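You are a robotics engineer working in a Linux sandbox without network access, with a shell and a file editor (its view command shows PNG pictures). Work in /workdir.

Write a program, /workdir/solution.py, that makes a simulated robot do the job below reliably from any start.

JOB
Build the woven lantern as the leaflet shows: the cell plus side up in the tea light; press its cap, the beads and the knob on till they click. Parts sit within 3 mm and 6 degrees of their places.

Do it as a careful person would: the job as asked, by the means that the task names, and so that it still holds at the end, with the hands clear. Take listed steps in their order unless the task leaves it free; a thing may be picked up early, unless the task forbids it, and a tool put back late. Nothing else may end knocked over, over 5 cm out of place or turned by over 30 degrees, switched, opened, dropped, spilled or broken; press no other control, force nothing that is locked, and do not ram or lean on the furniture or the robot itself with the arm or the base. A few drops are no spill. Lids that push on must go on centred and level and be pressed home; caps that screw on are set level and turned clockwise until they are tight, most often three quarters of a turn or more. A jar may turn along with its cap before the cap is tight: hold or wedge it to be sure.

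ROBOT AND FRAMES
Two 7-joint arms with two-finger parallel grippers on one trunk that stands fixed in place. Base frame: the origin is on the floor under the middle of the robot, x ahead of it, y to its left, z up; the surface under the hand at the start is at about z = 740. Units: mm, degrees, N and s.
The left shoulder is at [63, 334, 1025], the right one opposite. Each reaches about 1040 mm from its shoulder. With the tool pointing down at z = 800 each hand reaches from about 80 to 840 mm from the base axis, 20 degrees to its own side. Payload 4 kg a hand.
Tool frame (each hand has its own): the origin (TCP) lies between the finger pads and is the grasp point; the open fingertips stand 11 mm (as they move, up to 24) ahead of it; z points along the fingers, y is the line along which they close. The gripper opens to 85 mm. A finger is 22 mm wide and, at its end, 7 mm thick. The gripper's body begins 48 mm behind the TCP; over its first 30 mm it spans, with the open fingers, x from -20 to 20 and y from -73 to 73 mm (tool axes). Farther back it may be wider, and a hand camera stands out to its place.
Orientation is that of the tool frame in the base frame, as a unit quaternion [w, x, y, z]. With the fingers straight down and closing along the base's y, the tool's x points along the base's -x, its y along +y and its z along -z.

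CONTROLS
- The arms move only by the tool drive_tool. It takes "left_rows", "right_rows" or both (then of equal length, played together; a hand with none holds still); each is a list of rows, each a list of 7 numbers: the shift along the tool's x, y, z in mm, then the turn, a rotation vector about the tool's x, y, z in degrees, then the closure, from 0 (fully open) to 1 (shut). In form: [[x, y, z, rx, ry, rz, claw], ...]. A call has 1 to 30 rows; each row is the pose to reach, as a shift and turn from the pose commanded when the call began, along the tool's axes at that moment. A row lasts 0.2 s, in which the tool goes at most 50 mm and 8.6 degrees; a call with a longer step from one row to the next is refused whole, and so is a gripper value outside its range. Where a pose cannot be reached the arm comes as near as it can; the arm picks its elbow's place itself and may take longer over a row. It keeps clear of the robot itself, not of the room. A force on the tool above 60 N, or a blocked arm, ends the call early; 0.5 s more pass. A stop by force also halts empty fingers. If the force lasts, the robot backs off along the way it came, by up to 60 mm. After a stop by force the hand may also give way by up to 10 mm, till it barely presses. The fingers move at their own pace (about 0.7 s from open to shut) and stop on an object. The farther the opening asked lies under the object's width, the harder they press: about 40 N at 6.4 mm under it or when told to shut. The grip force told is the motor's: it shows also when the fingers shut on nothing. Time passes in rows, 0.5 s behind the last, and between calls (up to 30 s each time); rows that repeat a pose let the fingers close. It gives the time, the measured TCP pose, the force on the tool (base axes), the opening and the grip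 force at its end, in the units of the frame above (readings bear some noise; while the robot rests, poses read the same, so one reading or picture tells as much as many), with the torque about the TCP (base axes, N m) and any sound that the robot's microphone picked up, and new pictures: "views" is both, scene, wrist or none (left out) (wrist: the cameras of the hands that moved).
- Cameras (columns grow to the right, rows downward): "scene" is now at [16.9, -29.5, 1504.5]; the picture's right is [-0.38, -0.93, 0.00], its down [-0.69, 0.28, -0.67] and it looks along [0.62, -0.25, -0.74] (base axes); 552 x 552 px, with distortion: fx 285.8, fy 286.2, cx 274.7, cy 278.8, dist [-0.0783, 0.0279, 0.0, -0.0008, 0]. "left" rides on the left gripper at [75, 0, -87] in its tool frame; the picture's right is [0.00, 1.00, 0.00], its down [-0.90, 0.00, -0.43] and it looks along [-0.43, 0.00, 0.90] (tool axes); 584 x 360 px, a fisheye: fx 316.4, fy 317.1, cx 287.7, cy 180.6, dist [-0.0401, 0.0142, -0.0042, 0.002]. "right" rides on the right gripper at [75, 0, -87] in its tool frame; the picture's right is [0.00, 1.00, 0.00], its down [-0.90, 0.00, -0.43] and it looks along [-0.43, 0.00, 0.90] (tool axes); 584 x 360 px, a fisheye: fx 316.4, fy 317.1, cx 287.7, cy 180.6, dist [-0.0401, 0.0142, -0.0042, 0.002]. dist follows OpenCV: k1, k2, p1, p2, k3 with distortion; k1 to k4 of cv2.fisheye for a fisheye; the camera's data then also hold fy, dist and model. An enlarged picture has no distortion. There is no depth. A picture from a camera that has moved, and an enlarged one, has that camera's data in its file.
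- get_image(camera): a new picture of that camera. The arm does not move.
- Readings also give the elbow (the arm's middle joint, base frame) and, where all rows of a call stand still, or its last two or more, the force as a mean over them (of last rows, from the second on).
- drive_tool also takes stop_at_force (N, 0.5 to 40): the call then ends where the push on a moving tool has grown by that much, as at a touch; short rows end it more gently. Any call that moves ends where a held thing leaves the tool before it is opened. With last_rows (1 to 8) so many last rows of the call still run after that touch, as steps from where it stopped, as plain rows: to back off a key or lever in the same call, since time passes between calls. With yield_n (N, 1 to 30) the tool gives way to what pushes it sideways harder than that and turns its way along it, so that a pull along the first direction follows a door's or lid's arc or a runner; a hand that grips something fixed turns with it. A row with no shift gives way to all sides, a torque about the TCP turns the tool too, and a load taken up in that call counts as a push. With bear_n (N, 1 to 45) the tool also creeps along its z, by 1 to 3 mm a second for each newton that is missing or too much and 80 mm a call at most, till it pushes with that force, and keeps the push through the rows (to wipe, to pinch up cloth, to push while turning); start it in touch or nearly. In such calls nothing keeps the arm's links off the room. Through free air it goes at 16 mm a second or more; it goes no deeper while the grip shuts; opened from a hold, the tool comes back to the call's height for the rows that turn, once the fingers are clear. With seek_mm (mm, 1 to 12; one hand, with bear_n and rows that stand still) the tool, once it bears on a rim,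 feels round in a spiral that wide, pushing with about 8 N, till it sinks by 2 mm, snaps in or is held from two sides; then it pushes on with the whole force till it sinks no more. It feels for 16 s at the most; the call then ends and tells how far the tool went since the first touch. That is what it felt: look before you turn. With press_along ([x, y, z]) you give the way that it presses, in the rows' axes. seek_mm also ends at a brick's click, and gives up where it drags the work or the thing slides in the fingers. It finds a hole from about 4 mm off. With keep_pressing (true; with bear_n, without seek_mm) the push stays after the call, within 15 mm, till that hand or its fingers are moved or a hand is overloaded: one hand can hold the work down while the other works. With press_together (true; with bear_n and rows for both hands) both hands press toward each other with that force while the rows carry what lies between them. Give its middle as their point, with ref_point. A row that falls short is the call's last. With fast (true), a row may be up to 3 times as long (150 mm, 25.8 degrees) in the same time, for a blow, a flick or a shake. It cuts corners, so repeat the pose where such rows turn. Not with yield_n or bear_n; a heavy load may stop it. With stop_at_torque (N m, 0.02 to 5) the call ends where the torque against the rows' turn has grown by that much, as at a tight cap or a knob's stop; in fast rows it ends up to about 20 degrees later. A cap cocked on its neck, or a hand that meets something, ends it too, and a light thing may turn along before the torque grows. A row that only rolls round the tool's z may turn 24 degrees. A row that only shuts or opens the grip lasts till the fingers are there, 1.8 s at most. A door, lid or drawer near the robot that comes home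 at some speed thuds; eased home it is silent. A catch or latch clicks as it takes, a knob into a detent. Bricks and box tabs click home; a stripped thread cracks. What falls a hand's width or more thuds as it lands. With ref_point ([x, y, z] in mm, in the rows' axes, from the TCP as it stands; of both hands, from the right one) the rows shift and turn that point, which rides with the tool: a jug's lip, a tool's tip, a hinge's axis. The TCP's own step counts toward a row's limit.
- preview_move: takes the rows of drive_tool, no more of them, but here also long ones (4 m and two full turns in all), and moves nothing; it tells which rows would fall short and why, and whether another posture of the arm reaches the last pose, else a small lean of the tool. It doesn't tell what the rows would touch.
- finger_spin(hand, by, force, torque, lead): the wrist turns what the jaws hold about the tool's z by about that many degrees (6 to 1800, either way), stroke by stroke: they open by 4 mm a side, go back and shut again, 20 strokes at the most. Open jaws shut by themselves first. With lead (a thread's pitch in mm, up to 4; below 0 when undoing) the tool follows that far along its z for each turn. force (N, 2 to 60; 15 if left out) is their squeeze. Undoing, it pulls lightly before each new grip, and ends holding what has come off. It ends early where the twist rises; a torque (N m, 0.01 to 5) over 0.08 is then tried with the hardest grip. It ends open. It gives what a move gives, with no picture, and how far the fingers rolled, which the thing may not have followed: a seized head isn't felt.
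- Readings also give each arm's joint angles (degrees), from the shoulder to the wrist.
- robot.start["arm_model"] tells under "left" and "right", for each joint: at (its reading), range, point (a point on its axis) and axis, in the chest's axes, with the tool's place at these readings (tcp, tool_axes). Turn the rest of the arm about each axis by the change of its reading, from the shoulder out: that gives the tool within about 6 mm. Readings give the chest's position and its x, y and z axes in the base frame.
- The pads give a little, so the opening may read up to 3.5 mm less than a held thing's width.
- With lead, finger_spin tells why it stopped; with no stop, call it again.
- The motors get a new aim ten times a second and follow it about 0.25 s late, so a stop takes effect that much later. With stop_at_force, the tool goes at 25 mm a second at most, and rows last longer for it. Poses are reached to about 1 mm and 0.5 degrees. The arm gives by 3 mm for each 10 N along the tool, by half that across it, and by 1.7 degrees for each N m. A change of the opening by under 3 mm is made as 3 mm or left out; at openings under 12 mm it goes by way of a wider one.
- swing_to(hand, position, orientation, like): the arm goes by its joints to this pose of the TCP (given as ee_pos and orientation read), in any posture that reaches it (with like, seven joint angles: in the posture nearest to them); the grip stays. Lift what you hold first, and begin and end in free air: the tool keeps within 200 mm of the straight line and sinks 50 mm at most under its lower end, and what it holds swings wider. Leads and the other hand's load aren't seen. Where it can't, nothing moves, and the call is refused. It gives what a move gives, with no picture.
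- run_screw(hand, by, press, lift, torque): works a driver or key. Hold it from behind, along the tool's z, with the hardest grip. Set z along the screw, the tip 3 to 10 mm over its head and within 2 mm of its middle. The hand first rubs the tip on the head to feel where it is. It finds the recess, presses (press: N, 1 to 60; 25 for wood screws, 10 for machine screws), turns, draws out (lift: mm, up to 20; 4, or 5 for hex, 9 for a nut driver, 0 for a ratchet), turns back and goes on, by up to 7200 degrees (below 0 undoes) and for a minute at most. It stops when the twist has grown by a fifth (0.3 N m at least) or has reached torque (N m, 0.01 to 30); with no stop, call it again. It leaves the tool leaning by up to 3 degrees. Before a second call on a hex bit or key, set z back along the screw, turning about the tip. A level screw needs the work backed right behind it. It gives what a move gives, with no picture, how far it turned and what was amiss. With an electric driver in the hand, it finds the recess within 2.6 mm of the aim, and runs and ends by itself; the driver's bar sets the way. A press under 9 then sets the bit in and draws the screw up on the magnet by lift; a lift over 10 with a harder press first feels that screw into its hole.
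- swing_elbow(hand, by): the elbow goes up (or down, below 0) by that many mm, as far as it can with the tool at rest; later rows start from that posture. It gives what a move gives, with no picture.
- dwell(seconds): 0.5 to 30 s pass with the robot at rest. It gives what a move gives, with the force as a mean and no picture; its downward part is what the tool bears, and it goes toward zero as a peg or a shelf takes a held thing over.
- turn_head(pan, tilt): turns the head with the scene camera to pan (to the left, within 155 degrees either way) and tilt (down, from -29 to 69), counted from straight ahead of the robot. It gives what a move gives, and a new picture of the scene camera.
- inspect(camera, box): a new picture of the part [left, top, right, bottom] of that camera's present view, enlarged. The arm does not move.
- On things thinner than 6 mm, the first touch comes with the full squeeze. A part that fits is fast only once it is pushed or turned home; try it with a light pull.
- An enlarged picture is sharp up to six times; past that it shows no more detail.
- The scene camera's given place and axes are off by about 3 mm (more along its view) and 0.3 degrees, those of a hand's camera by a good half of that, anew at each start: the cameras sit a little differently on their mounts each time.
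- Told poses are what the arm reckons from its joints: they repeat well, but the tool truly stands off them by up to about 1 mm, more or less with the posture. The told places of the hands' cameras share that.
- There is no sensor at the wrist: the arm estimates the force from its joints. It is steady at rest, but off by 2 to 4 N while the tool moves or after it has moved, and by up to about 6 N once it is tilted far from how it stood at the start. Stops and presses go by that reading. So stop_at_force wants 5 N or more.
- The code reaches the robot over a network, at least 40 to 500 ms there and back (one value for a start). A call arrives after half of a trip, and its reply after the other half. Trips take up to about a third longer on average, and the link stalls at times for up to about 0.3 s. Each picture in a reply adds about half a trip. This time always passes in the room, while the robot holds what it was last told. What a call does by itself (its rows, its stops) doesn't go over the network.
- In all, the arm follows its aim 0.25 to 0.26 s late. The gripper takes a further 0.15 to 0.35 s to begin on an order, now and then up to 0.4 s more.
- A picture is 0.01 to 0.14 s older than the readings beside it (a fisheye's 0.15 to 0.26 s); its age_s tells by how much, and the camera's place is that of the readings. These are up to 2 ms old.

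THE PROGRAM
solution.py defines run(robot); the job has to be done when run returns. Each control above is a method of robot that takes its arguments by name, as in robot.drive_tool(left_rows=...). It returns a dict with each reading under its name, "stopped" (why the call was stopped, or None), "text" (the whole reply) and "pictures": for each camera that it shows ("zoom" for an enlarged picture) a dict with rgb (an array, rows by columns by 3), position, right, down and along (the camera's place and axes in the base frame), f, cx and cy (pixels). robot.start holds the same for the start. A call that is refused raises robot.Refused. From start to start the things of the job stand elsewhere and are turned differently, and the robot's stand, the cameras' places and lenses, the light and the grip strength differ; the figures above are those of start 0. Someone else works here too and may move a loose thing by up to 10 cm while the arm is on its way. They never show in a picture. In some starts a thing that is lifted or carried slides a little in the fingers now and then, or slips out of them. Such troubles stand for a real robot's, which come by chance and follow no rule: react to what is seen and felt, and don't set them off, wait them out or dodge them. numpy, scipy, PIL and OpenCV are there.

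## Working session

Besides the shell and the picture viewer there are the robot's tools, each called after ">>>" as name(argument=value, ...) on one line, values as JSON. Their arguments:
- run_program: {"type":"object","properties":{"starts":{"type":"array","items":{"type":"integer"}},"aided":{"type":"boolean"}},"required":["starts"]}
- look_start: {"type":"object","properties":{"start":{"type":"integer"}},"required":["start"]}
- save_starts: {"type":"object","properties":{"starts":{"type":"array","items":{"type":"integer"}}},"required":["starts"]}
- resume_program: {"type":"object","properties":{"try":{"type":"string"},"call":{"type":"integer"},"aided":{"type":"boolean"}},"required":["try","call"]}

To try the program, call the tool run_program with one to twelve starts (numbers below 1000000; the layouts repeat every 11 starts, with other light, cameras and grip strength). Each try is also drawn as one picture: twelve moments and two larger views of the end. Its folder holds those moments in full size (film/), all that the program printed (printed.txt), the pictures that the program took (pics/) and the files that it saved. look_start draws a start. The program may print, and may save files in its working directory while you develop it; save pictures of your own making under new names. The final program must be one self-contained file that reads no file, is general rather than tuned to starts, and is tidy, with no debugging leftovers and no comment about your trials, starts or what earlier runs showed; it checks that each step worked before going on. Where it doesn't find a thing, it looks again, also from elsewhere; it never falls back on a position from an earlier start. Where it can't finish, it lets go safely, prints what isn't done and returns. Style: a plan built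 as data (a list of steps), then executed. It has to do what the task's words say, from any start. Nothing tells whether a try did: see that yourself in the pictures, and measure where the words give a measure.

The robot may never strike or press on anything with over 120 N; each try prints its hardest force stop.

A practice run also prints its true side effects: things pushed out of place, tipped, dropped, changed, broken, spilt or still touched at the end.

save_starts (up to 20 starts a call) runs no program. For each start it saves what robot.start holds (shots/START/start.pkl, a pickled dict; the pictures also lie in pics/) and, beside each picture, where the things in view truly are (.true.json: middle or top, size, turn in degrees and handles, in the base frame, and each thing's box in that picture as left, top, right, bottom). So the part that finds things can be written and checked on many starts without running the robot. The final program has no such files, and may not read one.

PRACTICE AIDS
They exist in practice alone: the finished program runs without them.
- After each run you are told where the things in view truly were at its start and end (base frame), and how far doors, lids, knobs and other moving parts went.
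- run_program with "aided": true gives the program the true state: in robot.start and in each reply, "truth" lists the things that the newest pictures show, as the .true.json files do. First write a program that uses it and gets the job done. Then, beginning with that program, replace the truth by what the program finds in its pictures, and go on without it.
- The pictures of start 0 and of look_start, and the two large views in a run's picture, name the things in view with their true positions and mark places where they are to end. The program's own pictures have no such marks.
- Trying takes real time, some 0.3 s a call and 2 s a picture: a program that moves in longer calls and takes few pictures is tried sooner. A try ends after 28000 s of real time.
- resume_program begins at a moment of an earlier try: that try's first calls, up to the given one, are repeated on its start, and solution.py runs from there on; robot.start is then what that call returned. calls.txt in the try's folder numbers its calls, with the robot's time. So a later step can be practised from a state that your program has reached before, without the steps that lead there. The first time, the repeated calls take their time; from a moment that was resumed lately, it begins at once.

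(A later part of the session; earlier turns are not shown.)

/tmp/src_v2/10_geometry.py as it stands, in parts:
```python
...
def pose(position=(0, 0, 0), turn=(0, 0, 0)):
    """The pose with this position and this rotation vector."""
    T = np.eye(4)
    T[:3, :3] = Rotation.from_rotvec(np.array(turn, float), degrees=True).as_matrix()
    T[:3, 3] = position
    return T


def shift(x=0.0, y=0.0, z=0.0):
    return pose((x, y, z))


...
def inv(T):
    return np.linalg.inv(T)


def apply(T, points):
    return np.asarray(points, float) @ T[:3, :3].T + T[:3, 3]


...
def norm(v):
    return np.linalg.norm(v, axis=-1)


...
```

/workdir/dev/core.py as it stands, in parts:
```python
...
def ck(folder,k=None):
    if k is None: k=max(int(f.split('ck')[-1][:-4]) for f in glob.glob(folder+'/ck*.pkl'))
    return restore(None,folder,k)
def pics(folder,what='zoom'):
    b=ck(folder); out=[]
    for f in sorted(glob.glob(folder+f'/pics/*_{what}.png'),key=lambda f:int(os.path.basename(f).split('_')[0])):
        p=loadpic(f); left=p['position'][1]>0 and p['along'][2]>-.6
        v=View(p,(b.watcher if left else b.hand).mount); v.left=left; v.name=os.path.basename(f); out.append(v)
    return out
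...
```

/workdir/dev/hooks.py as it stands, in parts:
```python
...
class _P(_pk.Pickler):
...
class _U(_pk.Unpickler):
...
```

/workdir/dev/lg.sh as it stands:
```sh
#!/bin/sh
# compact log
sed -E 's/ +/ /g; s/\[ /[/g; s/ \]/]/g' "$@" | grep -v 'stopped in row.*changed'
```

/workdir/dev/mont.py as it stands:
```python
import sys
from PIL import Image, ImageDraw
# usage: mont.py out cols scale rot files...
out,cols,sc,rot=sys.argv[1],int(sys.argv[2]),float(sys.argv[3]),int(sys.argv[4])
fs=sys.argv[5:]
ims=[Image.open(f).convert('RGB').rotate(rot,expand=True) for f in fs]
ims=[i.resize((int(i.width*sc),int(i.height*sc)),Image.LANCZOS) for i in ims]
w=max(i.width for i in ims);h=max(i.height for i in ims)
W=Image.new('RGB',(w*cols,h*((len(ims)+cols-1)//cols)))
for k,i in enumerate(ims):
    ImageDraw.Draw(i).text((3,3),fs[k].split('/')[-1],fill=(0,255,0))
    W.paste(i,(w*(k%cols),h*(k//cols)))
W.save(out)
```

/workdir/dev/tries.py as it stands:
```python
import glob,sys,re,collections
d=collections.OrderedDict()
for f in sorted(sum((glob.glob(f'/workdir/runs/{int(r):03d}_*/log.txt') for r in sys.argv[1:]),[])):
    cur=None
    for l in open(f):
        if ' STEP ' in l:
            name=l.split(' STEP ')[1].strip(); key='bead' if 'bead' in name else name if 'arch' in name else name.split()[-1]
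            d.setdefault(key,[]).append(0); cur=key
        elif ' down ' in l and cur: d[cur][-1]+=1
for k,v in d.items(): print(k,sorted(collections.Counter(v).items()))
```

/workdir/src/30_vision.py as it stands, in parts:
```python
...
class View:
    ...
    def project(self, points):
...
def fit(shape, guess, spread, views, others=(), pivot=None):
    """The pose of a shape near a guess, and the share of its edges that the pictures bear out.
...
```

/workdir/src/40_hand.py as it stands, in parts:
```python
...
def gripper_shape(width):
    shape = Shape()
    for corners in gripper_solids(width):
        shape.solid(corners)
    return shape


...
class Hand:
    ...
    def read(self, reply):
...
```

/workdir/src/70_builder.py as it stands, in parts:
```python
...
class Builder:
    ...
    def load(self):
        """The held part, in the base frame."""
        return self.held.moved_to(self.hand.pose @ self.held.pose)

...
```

>>> run_program(starts=[1,6,8,10,22,23,24,25])

```text
start 1: the program ran to its end; ended at 826 s after 515 calls; force stops 0; side effects: none; picture: runs/020_start1/film.png
truly, at the start (base frame, mm): tea light body middle [383.0, -488.0, 747.0], turned 124.0 degrees; coin cell middle [520.0, -277.0, 756.0], turned -90.0 degrees; paper shade middle [638.0, -217.0, 775.0], turned 109.0 degrees; grooved post middle [718.0, -191.0, 812.0], turned -90.0 degrees; grooved post middle [772.0, -191.0, 812.0], turned -90.0 degrees; grooved post middle [718.0, -245.0, 812.0], turned -90.0 degrees; grooved post middle [772.0, -245.0, 812.0], turned -90.0 degrees; red woven panel middle [616.0, -677.0, 795.0], turned -90.0 degrees; blue woven panel middle [662.0, -678.0, 795.0], turned -90.0 degrees; red woven panel middle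 [754.0, -677.0, 795.0], turned -90.0 degrees; blue woven panel middle [708.0, -677.0, 795.0], turned -90.0 degrees; top frame middle [772.0, -465.0, 744.0], turned -87.0 degrees; red card arch middle [525.0, -677.0, 774.0], turned -90.0 degrees; blue card arch middle [571.0, -677.0, 778.0], turned -90.0 degrees; flame cap middle [457.0, -297.0, 755.0], turned 105.0 degrees; gold bead middle [603.0, -326.0, 749.0], turned -35.0 degrees
truly, at the end (base frame, mm): tea light body middle [626.0, -467.0, 773.0], turned 124.0 degrees; coin cell middle [626.0, -466.0, 778.0], turned -91.0 degrees; paper shade middle [626.0, -467.0, 801.0], turned 80.0 degrees; grooved post middle [579.0, -513.0, 820.0], turned -90.0 degrees; grooved post middle [579.0, -421.0, 820.0], turned -90.0 degrees; grooved post middle [671.0, -513.0, 820.0], turned -90.0 degrees; grooved post middle [671.0, -421.0, 820.0], turned -90.0 degrees; red woven panel middle [672.0, -467.0, 816.0], turned -90.0 degrees; blue woven panel middle [625.0, -513.0, 816.0], turned 0.0 degrees; red woven panel middle [580.0, -467.0, 816.0], turned -90.0 degrees; blue woven panel middle [625.0, -421.0, 816.0], turned 0.0 degrees; top frame middle [625.0, -467.0, 872.0], turned -90.0 degrees; red card arch middle [625.0, -467.0, 898.0], turned 0.0 degrees; blue card arch middle [625.0, -466.0, 903.0], turned -90.0 degrees; flame cap middle [626.0, -467.0, 790.0], turned 104.0 degrees; gold bead middle [671.0, -513.0, 885.0], turned -34.0 degrees

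start 6: the program ran to its end; ended at 276 s after 182 calls; force stops 0; side effects: none; picture: runs/020_start6/film.png
truly, at the start (base frame, mm): tea light body middle [445.0, -270.0, 747.0], turned 99.0 degrees; coin cell middle [520.0, -227.0, 756.0], turned -90.0 degrees; paper shade middle [641.0, -211.0, 775.0], turned -64.0 degrees; grooved post middle [718.0, -141.0, 812.0], turned -90.0 degrees; grooved post middle [772.0, -141.0, 812.0], turned -90.0 degrees; grooved post middle [718.0, -195.0, 812.0], turned -90.0 degrees; grooved post middle [772.0, -195.0, 812.0], turned -90.0 degrees; red woven panel middle [616.0, -627.0, 795.0], turned -90.0 degrees; blue woven panel middle [662.0, -628.0, 795.0], turned -90.0 degrees; red woven panel middle [754.0, -627.0, 795.0], turned -90.0 degrees; blue woven panel middle [708.0, -627.0, 795.0], turned -90.0 degrees; top frame middle [774.0, -412.0, 744.0], turned -84.0 degrees; red card arch middle [525.0, -627.0, 774.0], turned -90.0 degrees; blue card arch middle [571.0, -627.0, 778.0], turned -90.0 degrees; flame cap middle [669.0, -294.0, 755.0], turned -122.0 degrees; gold bead middle [487.0, -476.0, 749.0], turned -14.0 degrees
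truly, at the end (base frame, mm): tea light body middle [626.0, -418.0, 773.0], turned 103.0 degrees; coin cell middle [625.0, -418.0, 779.0], turned -90.0 degrees; paper shade middle [625.0, -417.0, 801.0], turned -83.0 degrees; grooved post middle [718.0, -141.0, 812.0], turned -90.0 degrees; grooved post middle [772.0, -141.0, 812.0], turned -90.0 degrees; grooved post middle [718.0, -195.0, 812.0], turned -90.0 degrees; grooved post middle [772.0, -195.0, 812.0], turned -90.0 degrees; red woven panel middle [616.0, -627.0, 795.0], turned -90.0 degrees; blue woven panel middle [662.0, -628.0, 795.0], turned -90.0 degrees; red woven panel middle [754.0, -627.0, 795.0], turned -90.0 degrees; blue woven panel middle [708.0, -627.0, 795.0], turned -90.0 degrees; top frame middle [774.0, -412.0, 744.0], turned -84.0 degrees; red card arch middle [525.0, -627.0, 774.0], turned -90.0 degrees; blue card arch middle [571.0, -627.0, 778.0], turned -90.0 degrees; gold bead middle [487.0, -476.0, 749.0], turned -14.0 degrees; gold bead middle [493.0, -420.0, 749.0], turned -32.0 degrees
shade: the shade has slipped out of the fingers
shade: no shade was found
Stopped: the shade could not be fitted

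start 8: the program ran to its end; ended at 1037 s after 517 calls; force stops 0; side effects: none; picture: runs/020_start8/film.png
truly, at the start (base frame, mm): tea light body middle [722.0, -306.0, 747.0], turned -11.0 degrees; coin cell middle [520.0, -277.0, 756.0], turned -90.0 degrees; paper shade middle [604.0, -234.0, 775.0], turned -80.0 degrees; grooved post middle [718.0, -190.0, 812.0], turned -90.0 degrees; grooved post middle [772.0, -190.0, 812.0], turned -90.0 degrees; grooved post middle [718.0, -244.0, 812.0], turned -90.0 degrees; grooved post middle [772.0, -244.0, 812.0], turned -90.0 degrees; red woven panel middle [617.0, -677.0, 795.0], turned -90.0 degrees; blue woven panel middle [663.0, -677.0, 795.0], turned -90.0 degrees; red woven panel middle [755.0, -677.0, 795.0], turned -90.0 degrees; blue woven panel middle [709.0, -677.0, 795.0], turned -90.0 degrees; top frame middle [777.0, -449.0, 744.0], turned -92.0 degrees; red card arch middle [525.0, -677.0, 774.0], turned -90.0 degrees; blue card arch middle [571.0, -677.0, 778.0], turned -90.0 degrees; flame cap middle [513.0, -361.0, 755.0], turned -149.0 degrees; gold bead middle [408.0, -323.0, 749.0], turned -42.0 degrees
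truly, at the end (base frame, mm): coin cell middle [626.0, -468.0, 778.0], turned -75.0 degrees; paper shade middle [626.0, -468.0, 801.0], turned -80.0 degrees; grooved post middle [580.0, -514.0, 820.0], turned -90.0 degrees; grooved post middle [580.0, -422.0, 820.0], turned -90.0 degrees; grooved post middle [672.0, -514.0, 820.0], turned -90.0 degrees; grooved post middle [672.0, -422.0, 820.0], turned -90.0 degrees; red woven panel middle [672.0, -468.0, 816.0], turned -90.0 degrees; blue woven panel middle [627.0, -514.0, 816.0], turned 0.0 degrees; red woven panel middle [580.0, -468.0, 816.0], turned 90.0 degrees; blue woven panel middle [626.0, -422.0, 816.0], turned 0.0 degrees; top frame middle [626.0, -468.0, 872.0], turned -90.0 degrees; red card arch middle [626.0, -468.0, 898.0], turned 0.0 degrees; blue card arch middle [626.0, -468.0, 903.0], turned -90.0 degrees; flame cap middle [626.0, -468.0, 790.0], turned -148.0 degrees; gold bead middle [580.0, -422.0, 885.0], turned -41.0 degrees; gold bead middle [672.0, -514.0, 885.0], turned 52.0 degrees

start 10: the program ran to its end; ended at 863 s after 490 calls; force stops 0; side effects: none; picture: runs/020_start10/film.png
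truly, at the start (base frame, mm): tea light body middle [401.0, -251.0, 747.0], turned 68.0 degrees; coin cell middle [520.0, -227.0, 756.0], turned -90.0 degrees; paper shade middle [765.0, -317.0, 775.0], turned 21.0 degrees; grooved post middle [718.0, -141.0, 812.0], turned -90.0 degrees; grooved post middle [772.0, -141.0, 812.0], turned -90.0 degrees; grooved post middle [718.0, -195.0, 812.0], turned -90.0 degrees; grooved post middle [772.0, -195.0, 812.0], turned -90.0 degrees; red woven panel middle [616.0, -627.0, 795.0], turned -90.0 degrees; blue woven panel middle [662.0, -628.0, 795.0], turned -90.0 degrees; red woven panel middle [754.0, -627.0, 795.0], turned -90.0 degrees; blue woven panel middle [708.0, -627.0, 795.0], turned -90.0 degrees; top frame middle [768.0, -448.0, 744.0], turned -91.0 degrees; red card arch middle [525.0, -627.0, 774.0], turned -90.0 degrees; blue card arch middle [571.0, -627.0, 778.0], turned -90.0 degrees; flame cap middle [514.0, -283.0, 755.0], turned -108.0 degrees; gold bead middle [593.0, -219.0, 749.0], turned 159.0 degrees
truly, at the end (base frame, mm): tea light body middle [626.0, -418.0, 773.0], turned 71.0 degrees; coin cell middle [626.0, -418.0, 779.0], turned -30.0 degrees; paper shade middle [625.0, -417.0, 801.0], turned 51.0 degrees; grooved post middle [580.0, -463.0, 820.0], turned -90.0 degrees; grooved post middle [580.0, -371.0, 820.0], turned -89.0 degrees; grooved post middle [672.0, -463.0, 820.0], turned -90.0 degrees; grooved post middle [672.0, -371.0, 820.0], turned -90.0 degrees; red woven panel middle [672.0, -417.0, 816.0], turned -90.0 degrees; blue woven panel middle [626.0, -463.0, 816.0], turned 1.0 degrees; red woven panel middle [580.0, -418.0, 816.0], turned -90.0 degrees; blue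 woven panel middle [626.0, -372.0, 816.0], turned 0.0 degrees; top frame middle [626.0, -417.0, 872.0], turned -90.0 degrees; red card arch middle [626.0, -417.0, 898.0], turned 0.0 degrees; blue card arch middle [626.0, -417.0, 903.0], turned 90.0 degrees; flame cap middle [626.0, -418.0, 790.0], turned -139.0 degrees; gold bead middle [580.0, -463.0, 885.0], turned 158.0 degrees

start 22: the program ran to its end; ended at 798 s after 499 calls; force stops 0; side effects: none; picture: runs/020_start22/film.png
truly, at the start (base frame, mm): tea light body middle [575.0, -280.0, 747.0], turned -9.0 degrees; coin cell middle [520.0, -227.0, 756.0], turned -90.0 degrees; paper shade middle [625.0, -165.0, 775.0], turned -63.0 degrees; grooved post middle [718.0, -141.0, 812.0], turned -90.0 degrees; grooved post middle [772.0, -141.0, 812.0], turned -90.0 degrees; grooved post middle [718.0, -195.0, 812.0], turned -90.0 degrees; grooved post middle [772.0, -195.0, 812.0], turned -90.0 degrees; red woven panel middle [616.0, -627.0, 795.0], turned -90.0 degrees; blue woven panel middle [662.0, -628.0, 795.0], turned -90.0 degrees; red woven panel middle [754.0, -627.0, 795.0], turned -90.0 degrees; blue woven panel middle [708.0, -627.0, 795.0], turned -90.0 degrees; top frame middle [764.0, -377.0, 744.0], turned 2.0 degrees; red card arch middle [525.0, -627.0, 774.0], turned -90.0 degrees; blue card arch middle [571.0, -627.0, 778.0], turned -90.0 degrees; flame cap middle [669.0, -259.0, 755.0], turned -49.0 degrees; gold bead middle [463.0, -469.0, 749.0], turned -97.0 degrees
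truly, at the end (base frame, mm): tea light body middle [626.0, -418.0, 773.0], turned -11.0 degrees; coin cell middle [626.0, -418.0, 779.0], turned -91.0 degrees; paper shade middle [626.0, -418.0, 801.0], turned -63.0 degrees; grooved post middle [580.0, -463.0, 820.0], turned -90.0 degrees; grooved post middle [580.0, -372.0, 820.0], turned -90.0 degrees; grooved post middle [672.0, -463.0, 820.0], turned -90.0 degrees; grooved post middle [672.0, -372.0, 820.0], turned -90.0 degrees; red woven panel middle [672.0, -418.0, 816.0], turned -90.0 degrees; blue woven panel middle [626.0, -463.0, 816.0], turned 0.0 degrees; red woven panel middle [580.0, -418.0, 816.0], turned -90.0 degrees; blue woven panel middle [626.0, -372.0, 816.0], turned 0.0 degrees; top frame middle [626.0, -418.0, 872.0], turned 0.0 degrees; red card arch middle [626.0, -418.0, 898.0], turned 0.0 degrees; blue card arch middle [626.0, -418.0, 903.0], turned -90.0 degrees; flame cap middle [626.0, -418.0, 791.0], turned -49.0 degrees; gold bead middle [580.0, -463.0, 885.0], turned -67.0 degrees

start 23: the program ran to its end; ended at 876 s after 555 calls; force stops 0; side effects: none; picture: runs/020_start23/film.png
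truly, at the start (base frame, mm): tea light body middle [383.0, -488.0, 747.0], turned 124.0 degrees; coin cell middle [520.0, -277.0, 756.0], turned -90.0 degrees; paper shade middle [638.0, -217.0, 775.0], turned 109.0 degrees; grooved post middle [718.0, -191.0, 812.0], turned -90.0 degrees; grooved post middle [772.0, -191.0, 812.0], turned -90.0 degrees; grooved post middle [772.0, -245.0, 812.0], turned -90.0 degrees; red woven panel middle [616.0, -677.0, 795.0], turned -90.0 degrees; blue woven panel middle [662.0, -678.0, 795.0], turned -90.0 degrees; red woven panel middle [754.0, -677.0, 795.0], turned -90.0 degrees; blue woven panel middle [708.0, -677.0, 795.0], turned -90.0 degrees; top frame middle [772.0, -465.0, 744.0], turned -87.0 degrees; red card arch middle [525.0, -677.0, 774.0], turned -90.0 degrees; blue card arch middle [571.0, -677.0, 778.0], turned -90.0 degrees; flame cap middle [457.0, -297.0, 755.0], turned 105.0 degrees; gold bead middle [603.0, -326.0, 749.0], turned -35.0 degrees; gold bead middle [527.0, -504.0, 749.0], turned 43.0 degrees
truly, at the end (base frame, mm): tea light body middle [626.0, -468.0, 773.0], turned 124.0 degrees; coin cell middle [627.0, -468.0, 778.0], turned -89.0 degrees; paper shade middle [626.0, -468.0, 801.0], turned 79.0 degrees; grooved post middle [580.0, -514.0, 820.0], turned -90.0 degrees; grooved post middle [580.0, -422.0, 820.0], turned -90.0 degrees; grooved post middle [671.0, -514.0, 820.0], turned -90.0 degrees; grooved post middle [672.0, -422.0, 820.0], turned -90.0 degrees; red woven panel middle [672.0, -468.0, 816.0], turned -90.0 degrees; blue woven panel middle [626.0, -514.0, 816.0], turned 0.0 degrees; red woven panel middle [580.0, -468.0, 816.0], turned -90.0 degrees; blue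 woven panel middle [625.0, -423.0, 816.0], turned 0.0 degrees; top frame middle [625.0, -468.0, 872.0], turned -90.0 degrees; red card arch middle [625.0, -468.0, 898.0], turned 0.0 degrees; blue card arch middle [625.0, -468.0, 903.0], turned -90.0 degrees; flame cap middle [626.0, -468.0, 790.0], turned 102.0 degrees; gold bead middle [671.0, -514.0, 885.0], turned -35.0 degrees

start 24: the program ran to its end; ended at 728 s after 459 calls; force stops 0; side effects: none; picture: runs/020_start24/film.png
truly, at the start (base frame, mm): tea light body middle [484.0, -156.0, 747.0], turned 40.0 degrees; coin cell middle [520.0, -227.0, 756.0], turned -90.0 degrees; paper shade middle [427.0, -374.0, 775.0], turned 24.0 degrees; grooved post middle [718.0, -140.0, 812.0], turned -90.0 degrees; grooved post middle [772.0, -140.0, 812.0], turned -90.0 degrees; grooved post middle [718.0, -194.0, 812.0], turned -90.0 degrees; grooved post middle [772.0, -194.0, 812.0], turned -90.0 degrees; red woven panel middle [617.0, -627.0, 795.0], turned -90.0 degrees; blue woven panel middle [663.0, -627.0, 795.0], turned -90.0 degrees; red woven panel middle [755.0, -627.0, 795.0], turned -90.0 degrees; blue woven panel middle [709.0, -627.0, 795.0], turned -90.0 degrees; top frame middle [777.0, -397.0, 744.0], turned -87.0 degrees; red card arch middle [525.0, -627.0, 774.0], turned -90.0 degrees; blue card arch middle [571.0, -627.0, 778.0], turned -90.0 degrees; flame cap middle [643.0, -211.0, 755.0], turned 73.0 degrees; gold bead middle [466.0, -277.0, 749.0], turned -25.0 degrees
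truly, at the end (base frame, mm): tea light body middle [626.0, -418.0, 773.0], turned 46.0 degrees; coin cell middle [626.0, -418.0, 779.0], turned -90.0 degrees; paper shade middle [626.0, -417.0, 801.0], turned 27.0 degrees; grooved post middle [584.0, -469.0, 821.0], turned -90.0 degrees; grooved post middle [580.0, -367.0, 820.0], turned -90.0 degrees; grooved post middle [675.0, -468.0, 821.0], turned -90.0 degrees; grooved post middle [672.0, -368.0, 820.0], turned -90.0 degrees; red woven panel middle [673.0, -418.0, 816.0], turned -89.0 degrees; blue woven panel middle [629.0, -468.0, 818.0], turned 1.0 degrees; red woven panel middle [584.0, -419.0, 822.0], turned -91.0 degrees; blue woven panel middle [626.0, -368.0, 816.0], turned -1.0 degrees; top frame middle [777.0, -397.0, 744.0], turned -87.0 degrees; red card arch middle [525.0, -627.0, 774.0], turned -90.0 degrees; blue card arch middle [571.0, -627.0, 778.0], turned -90.0 degrees; gold bead middle [466.0, -277.0, 749.0], turned -25.0 degrees; gold bead middle [592.0, -279.0, 749.0], turned 78.0 degrees
shade: the shade has slipped out of the fingers
near panel: the panel doesn't sit right
near panel: no panel was found
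Stopped: the near panel could not be fitted

start 25: the program ran to its end; ended at 762 s after 503 calls; force stops 0; side effects: none; picture: runs/020_start25/film.png
truly, at the start (base frame, mm): tea light body middle [572.0, -309.0, 747.0], turned -95.0 degrees; coin cell middle [520.0, -227.0, 756.0], turned -90.0 degrees; paper shade middle [640.0, -211.0, 775.0], turned -71.0 degrees; grooved post middle [718.0, -141.0, 812.0], turned -90.0 degrees; grooved post middle [772.0, -141.0, 812.0], turned -90.0 degrees; grooved post middle [718.0, -195.0, 812.0], turned -90.0 degrees; grooved post middle [772.0, -195.0, 812.0], turned -90.0 degrees; red woven panel middle [616.0, -627.0, 795.0], turned -90.0 degrees; blue woven panel middle [662.0, -628.0, 795.0], turned -90.0 degrees; red woven panel middle [754.0, -627.0, 795.0], turned -90.0 degrees; blue woven panel middle [708.0, -627.0, 795.0], turned -90.0 degrees; top frame middle [755.0, -481.0, 744.0], turned 161.0 degrees; red card arch middle [525.0, -627.0, 774.0], turned -90.0 degrees; blue card arch middle [571.0, -627.0, 778.0], turned -90.0 degrees; flame cap middle [489.0, -166.0, 755.0], turned 83.0 degrees; gold bead middle [493.0, -373.0, 749.0], turned -122.0 degrees
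truly, at the end (base frame, mm): tea light body middle [625.0, -418.0, 773.0], turned -47.0 degrees; coin cell middle [625.0, -418.0, 779.0], turned -91.0 degrees; paper shade middle [626.0, -418.0, 801.0], turned -86.0 degrees; grooved post middle [579.0, -464.0, 820.0], turned -90.0 degrees; grooved post middle [579.0, -372.0, 820.0], turned -89.0 degrees; grooved post middle [671.0, -464.0, 820.0], turned -91.0 degrees; grooved post middle [671.0, -372.0, 820.0], turned -90.0 degrees; red woven panel middle [671.0, -418.0, 816.0], turned -90.0 degrees; blue woven panel middle [626.0, -464.0, 816.0], turned 0.0 degrees; red woven panel middle [579.0, -418.0, 816.0], turned -90.0 degrees; blue woven panel middle [626.0, -372.0, 816.0], turned 0.0 degrees; top frame middle [625.0, -418.0, 872.0], turned -180.0 degrees; red card arch middle [626.0, -418.0, 898.0], turned 0.0 degrees; blue card arch middle [626.0, -418.0, 903.0], turned -90.0 degrees; flame cap middle [625.0, -418.0, 791.0], turned 82.0 degrees; gold bead middle [579.0, -464.0, 885.0], turned -161.0 degrees
```

```bash
cd /workdir; python3 dev/tries.py 20; grep -H "left the tool at\|thud\|TROUBLE" runs/020*/log.txt | sed 's/runs.020_//; s/log.txt//' | sed -E 's/ +/ /g'; echo S6; dev/lg.sh runs/020_start6/log.txt | sed -n '/STEP shade/,/TROUBLE/p' | cut -c1-100; echo S24;  dev/lg.sh runs/020_start24/log.txt | sed -n '/STEP shade/,/TROUBLE/p;/STEP far panel/,$p' | grep -v "lantern\|hold\|look\|gripped" | cut -c1-100
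```

```text
light [(1, 8)]
cell [(1, 8)]
cap [(1, 8)]
shade [(0, 1), (1, 7)]
post [(1, 24), (2, 3), (6, 1)]
panel [(1, 28)]
frame [(1, 6)]
bead [(1, 24)]
red arch [(1, 4), (5, 2)]
blue arch [(1, 4), (2, 2)]
knob [(1, 6)]
start1/: 102 175 left the tool at [ 637.91 -215.92 746.61 0. -0. -0. ] 56.0 2.0
start24/: 138 229 TROUBLE the shade has slipped out of the fingers
start24/: 140 233 > heard: thud
start24/: 381 618 TROUBLE the panel doesn't sit right
start24/: 459 728 TROUBLE no panel was found
start6/: 112 180 TROUBLE the shade has slipped out of the fingers
start6/: 115 188 > heard: thud
start6/: 182 276 TROUBLE no shade was found
S6
 98 156 STEP shade
 98 156 hold [640.8 -211.1 739.5 0. 0. 0.] yaw 195 tilt 0 cost 2.7 [0. 0. 49.]
 101 161 look [641.09 -211.51 739.55 0. 0. 0.] 0.94
 104 166 gripped 55.6 [-1.7 0.5 1.9]
 109 172 lantern [0.2 -0.2 -0.] 0.97 [0.02 0.4 0.07] 0.97
 109 172 held change [0.05 0.92 0.14 -0.11 -0.13 -0.] 0.81 w 55.6
 112 180 TROUBLE the shade has slipped out of the fingers
S24
 102 172 STEP shade
 109 186 > stopped in row 3 (right hand): the held thing left the tool; the commanded pose is now th
 138 229 TROUBLE the shade has slipped out of the fingers
 264 425 STEP far panel
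 266 431 > right hand out of reach, approached as far as the arm can: row 1
 266 431 elbow [-23.3 43.2 10.2 63.7 -7. 73.8 -57.3]
 278 446 held change [1.63 -0.04 -0.29 0.05 -0.21 -0.35] 0.95 w 2.3
 282 459 down [0.2 -0.6 -0.19 -0.29 -0.13 0.02] [-1.4 -0.3 5.]
 286 462 seated [-0.01 -0.05 0.66 -0.11 -0.14 -0.07] 0.94
 286 462 STEP right panel
 300 483 held change [0.26 -0.18 -0.6 0.37 0.1 -0.11] 0.93 w 2.3
 303 494 > stopped in row 26 (right hand): the force on the tool change
 303 494 down [0.28 -0.85 0.26 -0.26 0.08 -0.19] [0. -0.3 1.3]
 307 497 seated [0. 0.24 0.66 -0.11 -0.01 -0.39] 0.64
 307 497 STEP left panel
 320 517 held change [-0.06 -0.39 0.05 0.08 0.12 0.01] 0.86 w 2.3
 325 530 down [0.12 -0.07 -0.14 0.16 0.15 -0.] [-1.2 -0.1 6.2]
 330 535 seated [-0. 0.01 0.57 -0.12 -0.13 -0.15] 0.64
 330 535 STEP near panel
 341 554 > right hand out of reach, approached as far as the arm can: row 1
 341 554 elbow [20.5 33.1 21.8 76.7 19.1 73.9 -97.1]
 344 555 held change [-0.63 0.09 -2.15 -0.2 -0.6 -0.15] 0.92 w 2.3
 350 570 > stopped in row 25 (right hand): the force on the tool change
 351 572 down [0.61 -0.26 8.53 0.2 -0.09 -0.22] [-0.3 0.1 0.2]
 355 575 seated [0.12 0.03 8.77 -0. 0.41 -0.32] 0.95
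 358 582 touched -2.22
 362 586 seated [-0.34 -0.6 7.9 1.49 0.84 -0.84] 0.91
 365 592 touched -1.72
 369 597 seated [-0.31 -0.47 7.24 2.48 0.52 -1.03] 0.83
 372 603 touched -2.2
 376 608 seated [-0.49 -0.68 6.73 2.97 0.61 -0.99] 0.81
 379 614 touched -1.55
 381 618 TROUBLE the panel doesn't sit right
 429 688 > right hand out of reach, approached as far as the arm can: row 1
 429 688 elbow [-1.7 57.8 27.3 43.3 6.2 73.4 -75.9]
 455 725 > right hand out of reach, approached as far as the arm can: row 1
 455 725 elbow [-1.5 57.9 28.3 43.3 5. 73.4 -75.1]
 459 728 TROUBLE no panel was found
```

```bash
cd /workdir && F=$(ls runs/020_start24/o0*seated_near_panel* | sed -n '1p;4p'); python3 dev/mont.py /tmp/m.png 1 1.0 0 $F
```

```text
(no output)
```

View /tmp/m.png

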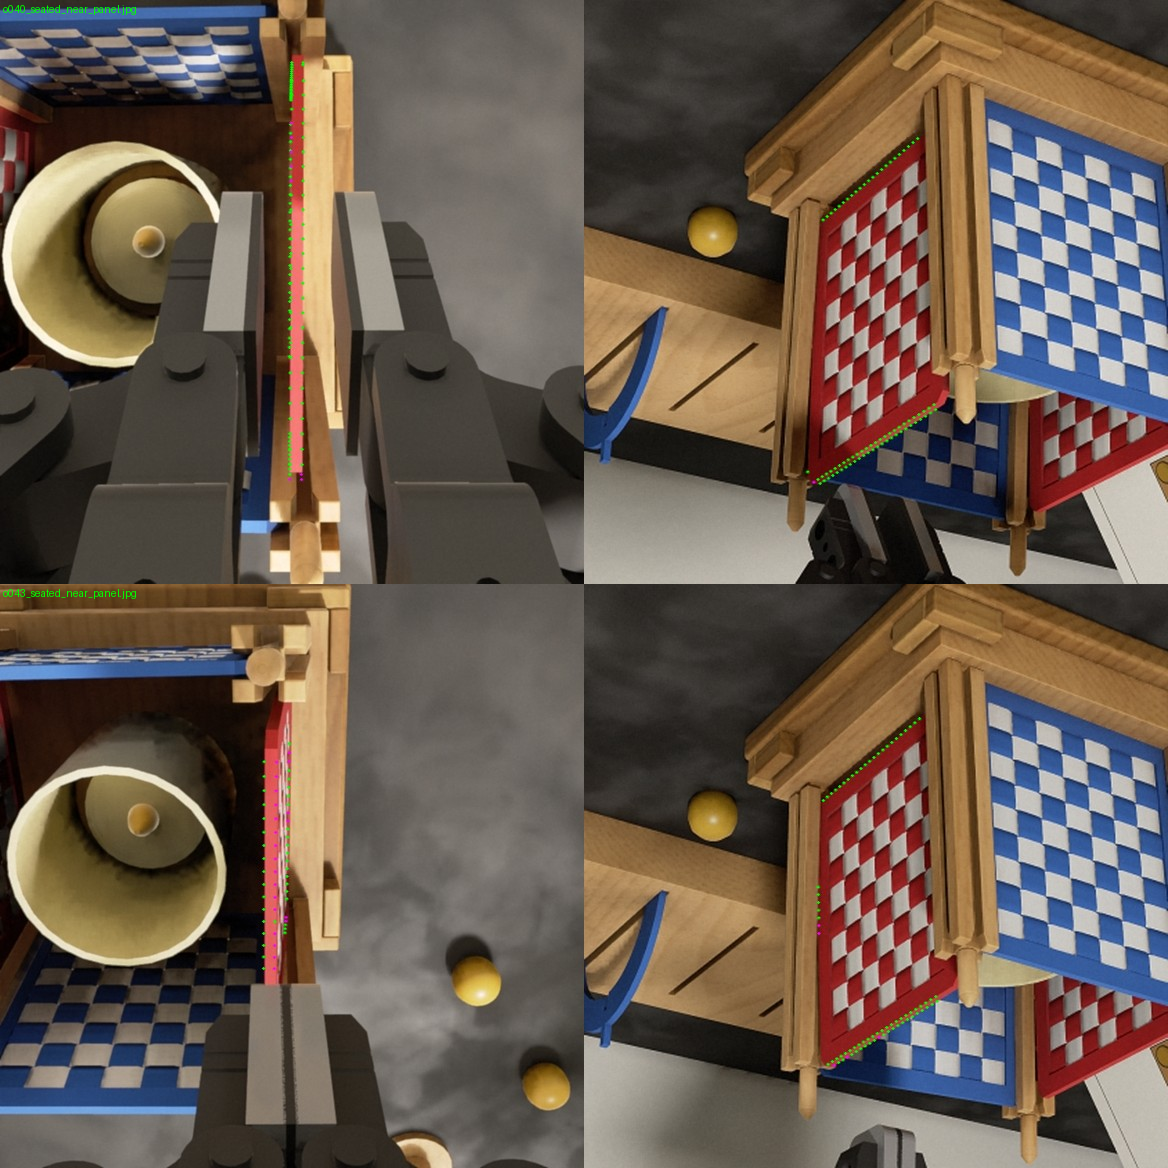

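```bash
cd /workdir && python3 - <<'E'
import glob,re
for f in sorted(glob.glob('runs/020*/log.txt')):
    for blk in open(f).read().split(' STEP ')[1:]:
        if blk.count(' down ')>=4:
            print(f,blk.split('\n')[0])
            for l in blk.split('\n'):
                if ' down ' in l or 'held change' in l or ' hold ' in l or 'seated' in l: print(re.sub(' +',' ',l)[:90])
E
```

```text
runs/020_start1/log.txt red arch
 414 673 hold [ 526.1 -677.4 751.68 0. 0. 90. ] yaw 90 tilt 0 cost 1.5 [ 0. 0. 44.]
 427 694 held change [-0.6 -0.63 -0.09 0.03 0.21 -0.15] 0.8 w 2.9
 430 700 down [-0.77 -0.13 5.48 -0.03 0.03 -0.06] [0. 0.7 1. ]
 433 701 held change [ 0.13 0.05 0.01 -0.08 -2.3 0.04] 0.87 w 2.9
 440 714 down [-2.43 0.06 3.36 0.04 0.37 -0.19] [0.6 1.4 1.5]
 443 715 held change [ 0.24 -0.2 0.19 0. -4.49 -0.08] 0.85 w 2.9
 445 719 down [-0.53 0.57 6.64 0.03 0.01 -0.12] [0.1 0.5 3.8]
 448 721 held change [ 0.23 0.1 -0.48 0.07 -0.08 -0.02] 0.85 w 2.9
 452 728 down [-1.23 -0.42 6.04 0.08 -0.18 -0.19] [1.1 0.9 1.3]
 455 730 held change [ 0.4 -0.11 0.05 -0.01 -0.56 -0.06] 0.87 w 2.9
 463 743 down [ 0.44 -0.11 0.08 0.24 0.4 0.29] [0.8 0.8 6.8]
 468 747 seated [-0.56 0.28 -0.13 -0.11 0. -0.05] 0.89
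runs/020_start23/log.txt red arch
 420 676 hold [ 527.9 -677.4 751.74 0. 0. 90. ] yaw 90 tilt 0 cost 1.5 [ 0. 0. 44.]
 446 712 hold [ 527.9 -677.4 751.74 0. 0. 90. ] yaw 90 tilt 0 cost 1.5 [ 0. 0. 44.]
 460 737 held change [ 0.09 -0.09 0.23 -0.14 0.34 0.21] 0.82 w 2.8
 467 748 down [ 0.64 -0.16 6.59 0.06 -0.04 -0.07] [ 0.4 -1. -0.3]
 470 750 held change [ 0.18 -0.43 0.7 0.01 -0.04 -0.04] 0.81 w 2.8
 477 761 down [-0.6 0.45 6.29 0.51 0.61 -0.07] [ 1.1 -2.2 -0.3]
 480 762 held change [-0.54 0.26 -0.36 -0.08 -0.23 0.22] 0.88 w 2.8
 482 767 down [-0.24 0.21 6.65 0.13 0.15 -0.09] [ 0.1 -1.6 0.9]
 485 768 held change [ 0.11 -0.04 0.01 0.02 0. -0.13] 0.86 w 2.8
 487 773 down [-1.02 -0.13 6.04 0.34 0.27 0.12] [ 0.6 -1.8 0.1]
 490 774 held change [-0.14 0.09 0.12 -0.08 0.08 0.02] 0.88 w 2.8
 494 782 down [ 1.13 0.26 -0.27 0.07 0.12 -0.1 ] [ 0.2 -0.8 5.2]
 499 786 seated [-1.17 -0.2 -0.16 -0.35 0. -0.02] 0.87
runs/020_start8/log.txt far right post
 119 242 hold [ 720.6 -244.4 757.85 0. 0. 0. ] yaw 180 tilt 20 cost 8.2 [ 1. 0. 86.]
 132 268 held change [-0.08 0.47 -0.33 0.26 -0.63 0.17] 0.71 w 13.9
 134 276 down [ 0.64 0.36 12.21 0.21 -0.2 -0.09] [ 0.3 -0.6 0.6]
 137 279 held change [-0.19 -0.18 0.51 -0.2 0.01 -0.02] 0.7 w 13.9
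 139 286 down [ 0. -0.3 11.35 -0.32 0.03 0.37] [0.9 1.2 1.1]
 142 290 held change [ 0.44 0.28 -0.38 0.14 -0.21 0.11] 0.67 w 13.9
 145 299 down [ 0.63 0.41 12.29 -0.08 -0.12 -0.01] [0.7 1.1 1.6]
 148 302 held change [-0.43 0.06 -0.02 -0. 0.04 0.02] 0.69 w 13.9
 152 313 down [ 0.25 -1.08 13.26 -0.08 -0.15 -0.06] [0.4 0.8 1.2]
 155 316 held change [-0.5 0.21 1.38 -0.01 -0.21 0.04] 0.69 w 13.9
 158 326 down [ 1.76 -0.5 12. -0.07 -0.05 -0.08] [0.6 0.4 1.9]
 161 329 held change [ 0.15 -0.22 0.23 -0.14 0.18 -0.05] 0.67 w 13.9
 165 341 down [-1.55 0.12 -0.2 0. 0.23 -0.04] [0.2 0.8 6.7]
 170 347 seated [-0.25 -0.06 -0.56 -0.29 0.01 0.1 ] 0.64
```

```bash
cd /workdir && cat > dev/quals.py <<'E'
import glob,sys,re,collections
import numpy as np
d=collections.defaultdict(list)
for f in sorted(sum((glob.glob(f'/workdir/runs/{int(r):03d}_*/log.txt') for r in sys.argv[1:]),[])):
    for l in open(f):
        if ' STEP ' in l:
            name=l.split(' STEP ')[1].strip(); key='bead' if 'bead' in name else name.split()[-1]
        m=re.search(r' (look|held change|seated|lantern) \[[^\]]*\] ([\d.]+)',l)
        if m: d[m[1],key].append(float(m[2]))
for k in sorted(d): print(k,sorted(d[k])[:5],np.median(d[k]).round(2))
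E
python3 dev/quals.py 20; dev/lg.sh runs/020_start23/log.txt | sed -n '/STEP red arch/,/held/p' | cut -c1-150; grep -E "^(42[1-9]) " runs/020_start23/moves.txt | cut -c1-170
```

```text
('held change', 'arch') [0.74, 0.79, 0.8, 0.8, 0.81] 0.86
('held change', 'bead') [0.48, 0.51, 0.51, 0.52, 0.52] 0.62
('held change', 'cap') [0.64, 0.68, 0.72, 0.75, 0.78] 0.76
('held change', 'cell') [0.63, 0.64, 0.66, 0.77, 0.78] 0.78
('held change', 'frame') [0.83, 0.85, 0.86, 0.91, 0.94] 0.88
('held change', 'knob') [0.51, 0.59, 0.62, 0.65, 0.67] 0.64
('held change', 'light') [0.51, 0.71, 0.72, 0.73, 0.78] 0.76
('held change', 'panel') [0.73, 0.74, 0.75, 0.75, 0.78] 0.82
('held change', 'post') [0.55, 0.57, 0.58, 0.61, 0.61] 0.69
('held change', 'shade') [0.76, 0.81, 0.84, 0.84, 0.87] 0.86
('lantern', 'arch') [0.65, 0.71, 0.75, 0.79, 0.8] 0.87
('lantern', 'bead') [0.52, 0.68, 0.73, 0.74, 0.75] 0.85
('lantern', 'cap') [0.77, 0.78, 0.79, 0.81, 0.82] 0.82
('lantern', 'cell') [0.79, 0.82, 0.84, 0.86, 0.89] 0.88
('lantern', 'frame') [0.79, 0.96, 0.96, 1.0] 0.96
('lantern', 'knob') [0.7, 0.87, 0.87, 0.87, 0.88] 0.87
('lantern', 'light') [0.82, 0.83, 0.86, 0.89, 0.89] 0.89
('lantern', 'panel') [0.54, 0.55, 0.56, 0.59, 0.61] 0.67
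('lantern', 'post') [0.72, 0.73, 0.8, 0.81, 0.85] 0.92
('lantern', 'shade') [0.95, 0.95, 0.96, 0.97, 0.98] 0.98
('look', 'arch') [0.49, 0.55, 0.84, 0.86, 0.86] 0.9
('look', 'bead') [0.77, 0.95, 1.0, 1.0, 1.0] 1.0
('look', 'cap') [0.98, 0.99, 0.99, 0.99, 0.99] 0.99
('look', 'cell') [0.91, 0.92, 0.94, 0.94, 0.94] 0.94
('look', 'frame') [0.87, 0.89, 0.89, 0.92, 0.93] 0.9
('look', 'knob') [0.83, 0.84, 0.99, 0.99, 1.0] 0.99
('look', 'light') [0.26, 0.73, 0.85, 0.88, 0.88] 0.88
('look', 'panel') [0.26, 0.28, 0.31, 0.55, 0.57] 0.8
('look', 'post') [0.54, 0.57, 0.58, 0.58, 0.6] 0.69
('look', 'shade') [0.0, 0.0, 0.0, 0.85, 0.87] 0.9
('seated', 'arch') [0.87, 0.88, 0.89, 0.89, 0.89] 0.91
('seated', 'bead') [0.63, 0.67, 0.67, 0.69, 0.75] 0.95
('seated', 'cap') [0.68, 0.77, 0.83, 0.84, 0.84] 0.84
('seated', 'cell') [0.57, 0.79, 0.84, 0.86, 0.87] 0.88
('seated', 'frame') [0.7, 0.82, 0.83, 0.86, 0.89] 0.84
('seated', 'knob') [0.61, 0.65, 0.66, 0.7, 0.71] 0.68
('seated', 'light') [0.84, 0.84, 0.85, 0.88, 0.88] 0.88
('seated', 'panel') [0.58, 0.64, 0.64, 0.73, 0.76] 0.9
('seated', 'post') [0.57, 0.61, 0.62, 0.62, 0.64] 0.69
('seated', 'shade') [0.65, 0.76, 0.77, 0.79, 0.81] 0.79
 420 676 STEP red arch
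 420 676 hold [527.9 -677.4 751.74 0. 0. 90.] yaw 90 tilt 0 cost 1.5 [0. 0. 44.]
 425 683 look [526.45 -677.58 751.29 0.14 0.14 90.31] 0.49
 446 712 hold [527.9 -677.4 751.74 0. 0. 90.] yaw 90 tilt 0 cost 1.5 [0. 0. 44.]
 451 721 look [526.24 -677.09 751.55 0.16 0.16 90.11] 0.91
 454 727 gripped 2.8 [-0.1 -1.9 -1.2]
 460 737 lantern [-0.41 0.18 0.15] 0.93 [0.27 -0.35 -0.27] 0.87
 460 737 held change [0.09 -0.09 0.23 -0.14 0.34 0.21] 0.82 w 2.8
421 r 14 [-85.81, 230.58, -1.06, 0.27, 0.81, 89.43, 0.81] {} [491.5, -650.6, 940.3] [1.0, -0.3, 0.1] 16.1 [-28.6, 35.7, 14.1, 76.7, -8.5, 68.4, -47.0]
422 r 4 [-0.06, -0.04, 64.7, 0.0, -0.13, -0.06, 0.81] {} [492.5, -651.0, 876.3] [0.4, 0.1, -0.7] 16.1 [-29.1, 40.0, 13.3, 81.6, -9.9, 59.6, -45.7]
424 r 4 [26.49, -35.99, 30.41, 0.03, 0.03, -0.06, 0.81] {} [527.4, -677.3, 845.6] [1.3, -1.0, 0.2] 16.1 [-30.1, 47.6, 13.0, 72.4, -11.0, 61.4, -45.8]
426 l 11 [192.67, 139.58, -169.83, -21.22, 38.27, -55.22, 0.0] {} [362.6, 214.5, 1084.5] [-0.3, -2.8, 1.6] 85.1 [-46.8, 23.6, -93.8, 96.0, 23.4, 86.0, 130.9]
427 r 4 [-0.16, 0.05, -94.29, 0.0, -0.0, 0.0, 0.81] {} [528.0, -677.3, 940.1] [2.0, -1.4, -1.2] 16.1 [-29.8, 42.1, 14.2, 64.6, -9.9, 74.4, -47.0]
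428 r 18 [-532.31, 146.74, -89.2, -0.03, 0.11, -90.1, 0.0] {} [379.4, -144.3, 1028.4] [1.2, -1.8, 1.0] 85.1 [14.1, 11.0, -19.3, 98.3, 4.0, 71.5, -34.0]
429 r 2 [2.73, 0.63, -1.6, 0.23, -0.0, 0.34, 0.0] {} [382.3, -145.4, 1029.9] [-0.1, -0.1, 0.2] 85.1 [13.9, 11.1, -19.1, 97.9, 3.9, 71.6, -34.1]
```

```bash
cd /workdir && cat > dev/mkcases.py <<'E'
exec(open('dev/core.py').read())
cases=[]
for f in ('runs/020_start23','runs/020_start1','runs/020_start8','runs/020_start25'):
    b=ck(f,0); P=pics(f); stock=b.bench.stock
    for u,v in zip(P,P[1:]):
        if u.left or v.left: continue
        for w in (u,v):
            w.fingers=[(gripper_shape(20),w.told@inv(b.hand.camera_on_tool))]
        def off(p): return sum(norm((lambda q:(q.min(0)+q.max(0))/2)(np.clip(w.project(p.corners),-200,800))-np.array(w.rgb.shape[1::-1])/2) for w in (u,v))
        p=min(stock,key=off,default=None)
        if p is not None and off(p)<200 and 30<norm(u.eye-v.eye)<75 and norm(v.eye-p.pose[:3,3])<300:
            stock=[q for q in stock if q is not p]
            cases.append((p.kind,p.pose,[u,v],[q.thing for q in stock]+b.bench.fixtures[-2:]))
    print(f,[c[0].name for c in cases][-10:],len(cases))
_P(open('/tmp/cases.pkl','wb')).dump(cases)
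E
python3 dev/mkcases.py; cat > /tmp/b.py <<'E'
exec(open('dev/core.py').read())
cases=_U(open('/tmp/cases.pkl','rb')).load()
rg=np.random.default_rng(1); t=time.time(); n=0; out={}
for kind,T,views,others in cases:
    res=[]
    for k in range(4):
        g=shift(*rg.uniform(-1,1,2))@T
        U,q=fit(kind.shape,g,(2.5,2.5,.5,.5,.3,1.5),views,others); res.append((q,U)); n+=1
    q0,U0=max(res,key=lambda r:r[0]); top=kind.grips[0][0]
    out.setdefault(kind.name,[]).append((round(q0,2),sum(int(norm(apply(U,top)-apply(U0,top))>1) for q,U in res)))
    for v in views: v._slopes={}
for k,v in out.items(): print(k,sum(b for a,b in v),'of',4*len(v),sorted(a for a,b in v))
print((time.time()-t)/n)
E
python3 /tmp/b.py
```

```text
runs/020_start23 ['post', 'post', 'post', 'post', 'panel', 'panel', 'panel', 'panel', 'arch', 'arch'] 10
runs/020_start1 ['post', 'post', 'post', 'post', 'panel', 'panel', 'panel', 'panel', 'arch', 'arch'] 20
runs/020_start8 ['post', 'post', 'post', 'post', 'panel', 'panel', 'panel', 'panel', 'arch', 'arch'] 30
runs/020_start25 ['post', 'post', 'post', 'post', 'panel', 'panel', 'panel', 'panel', 'arch', 'arch'] 40
post 3 of 64 [0.6, 0.61, 0.61, 0.65, 0.65, 0.7, 0.71, 0.71, 0.73, 0.73, 0.73, 0.73, 0.76, 0.76, 0.82, 0.83]
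panel 1 of 64 [0.57, 0.6, 0.66, 0.68, 0.73, 0.76, 0.78, 0.8, 0.8, 0.81, 0.82, 0.84, 0.89, 0.9, 0.91, 0.94]
arch 0 of 32 [0.51, 0.58, 0.84, 0.86, 0.91, 0.92, 0.93, 0.95]
0.16958958357572557
```

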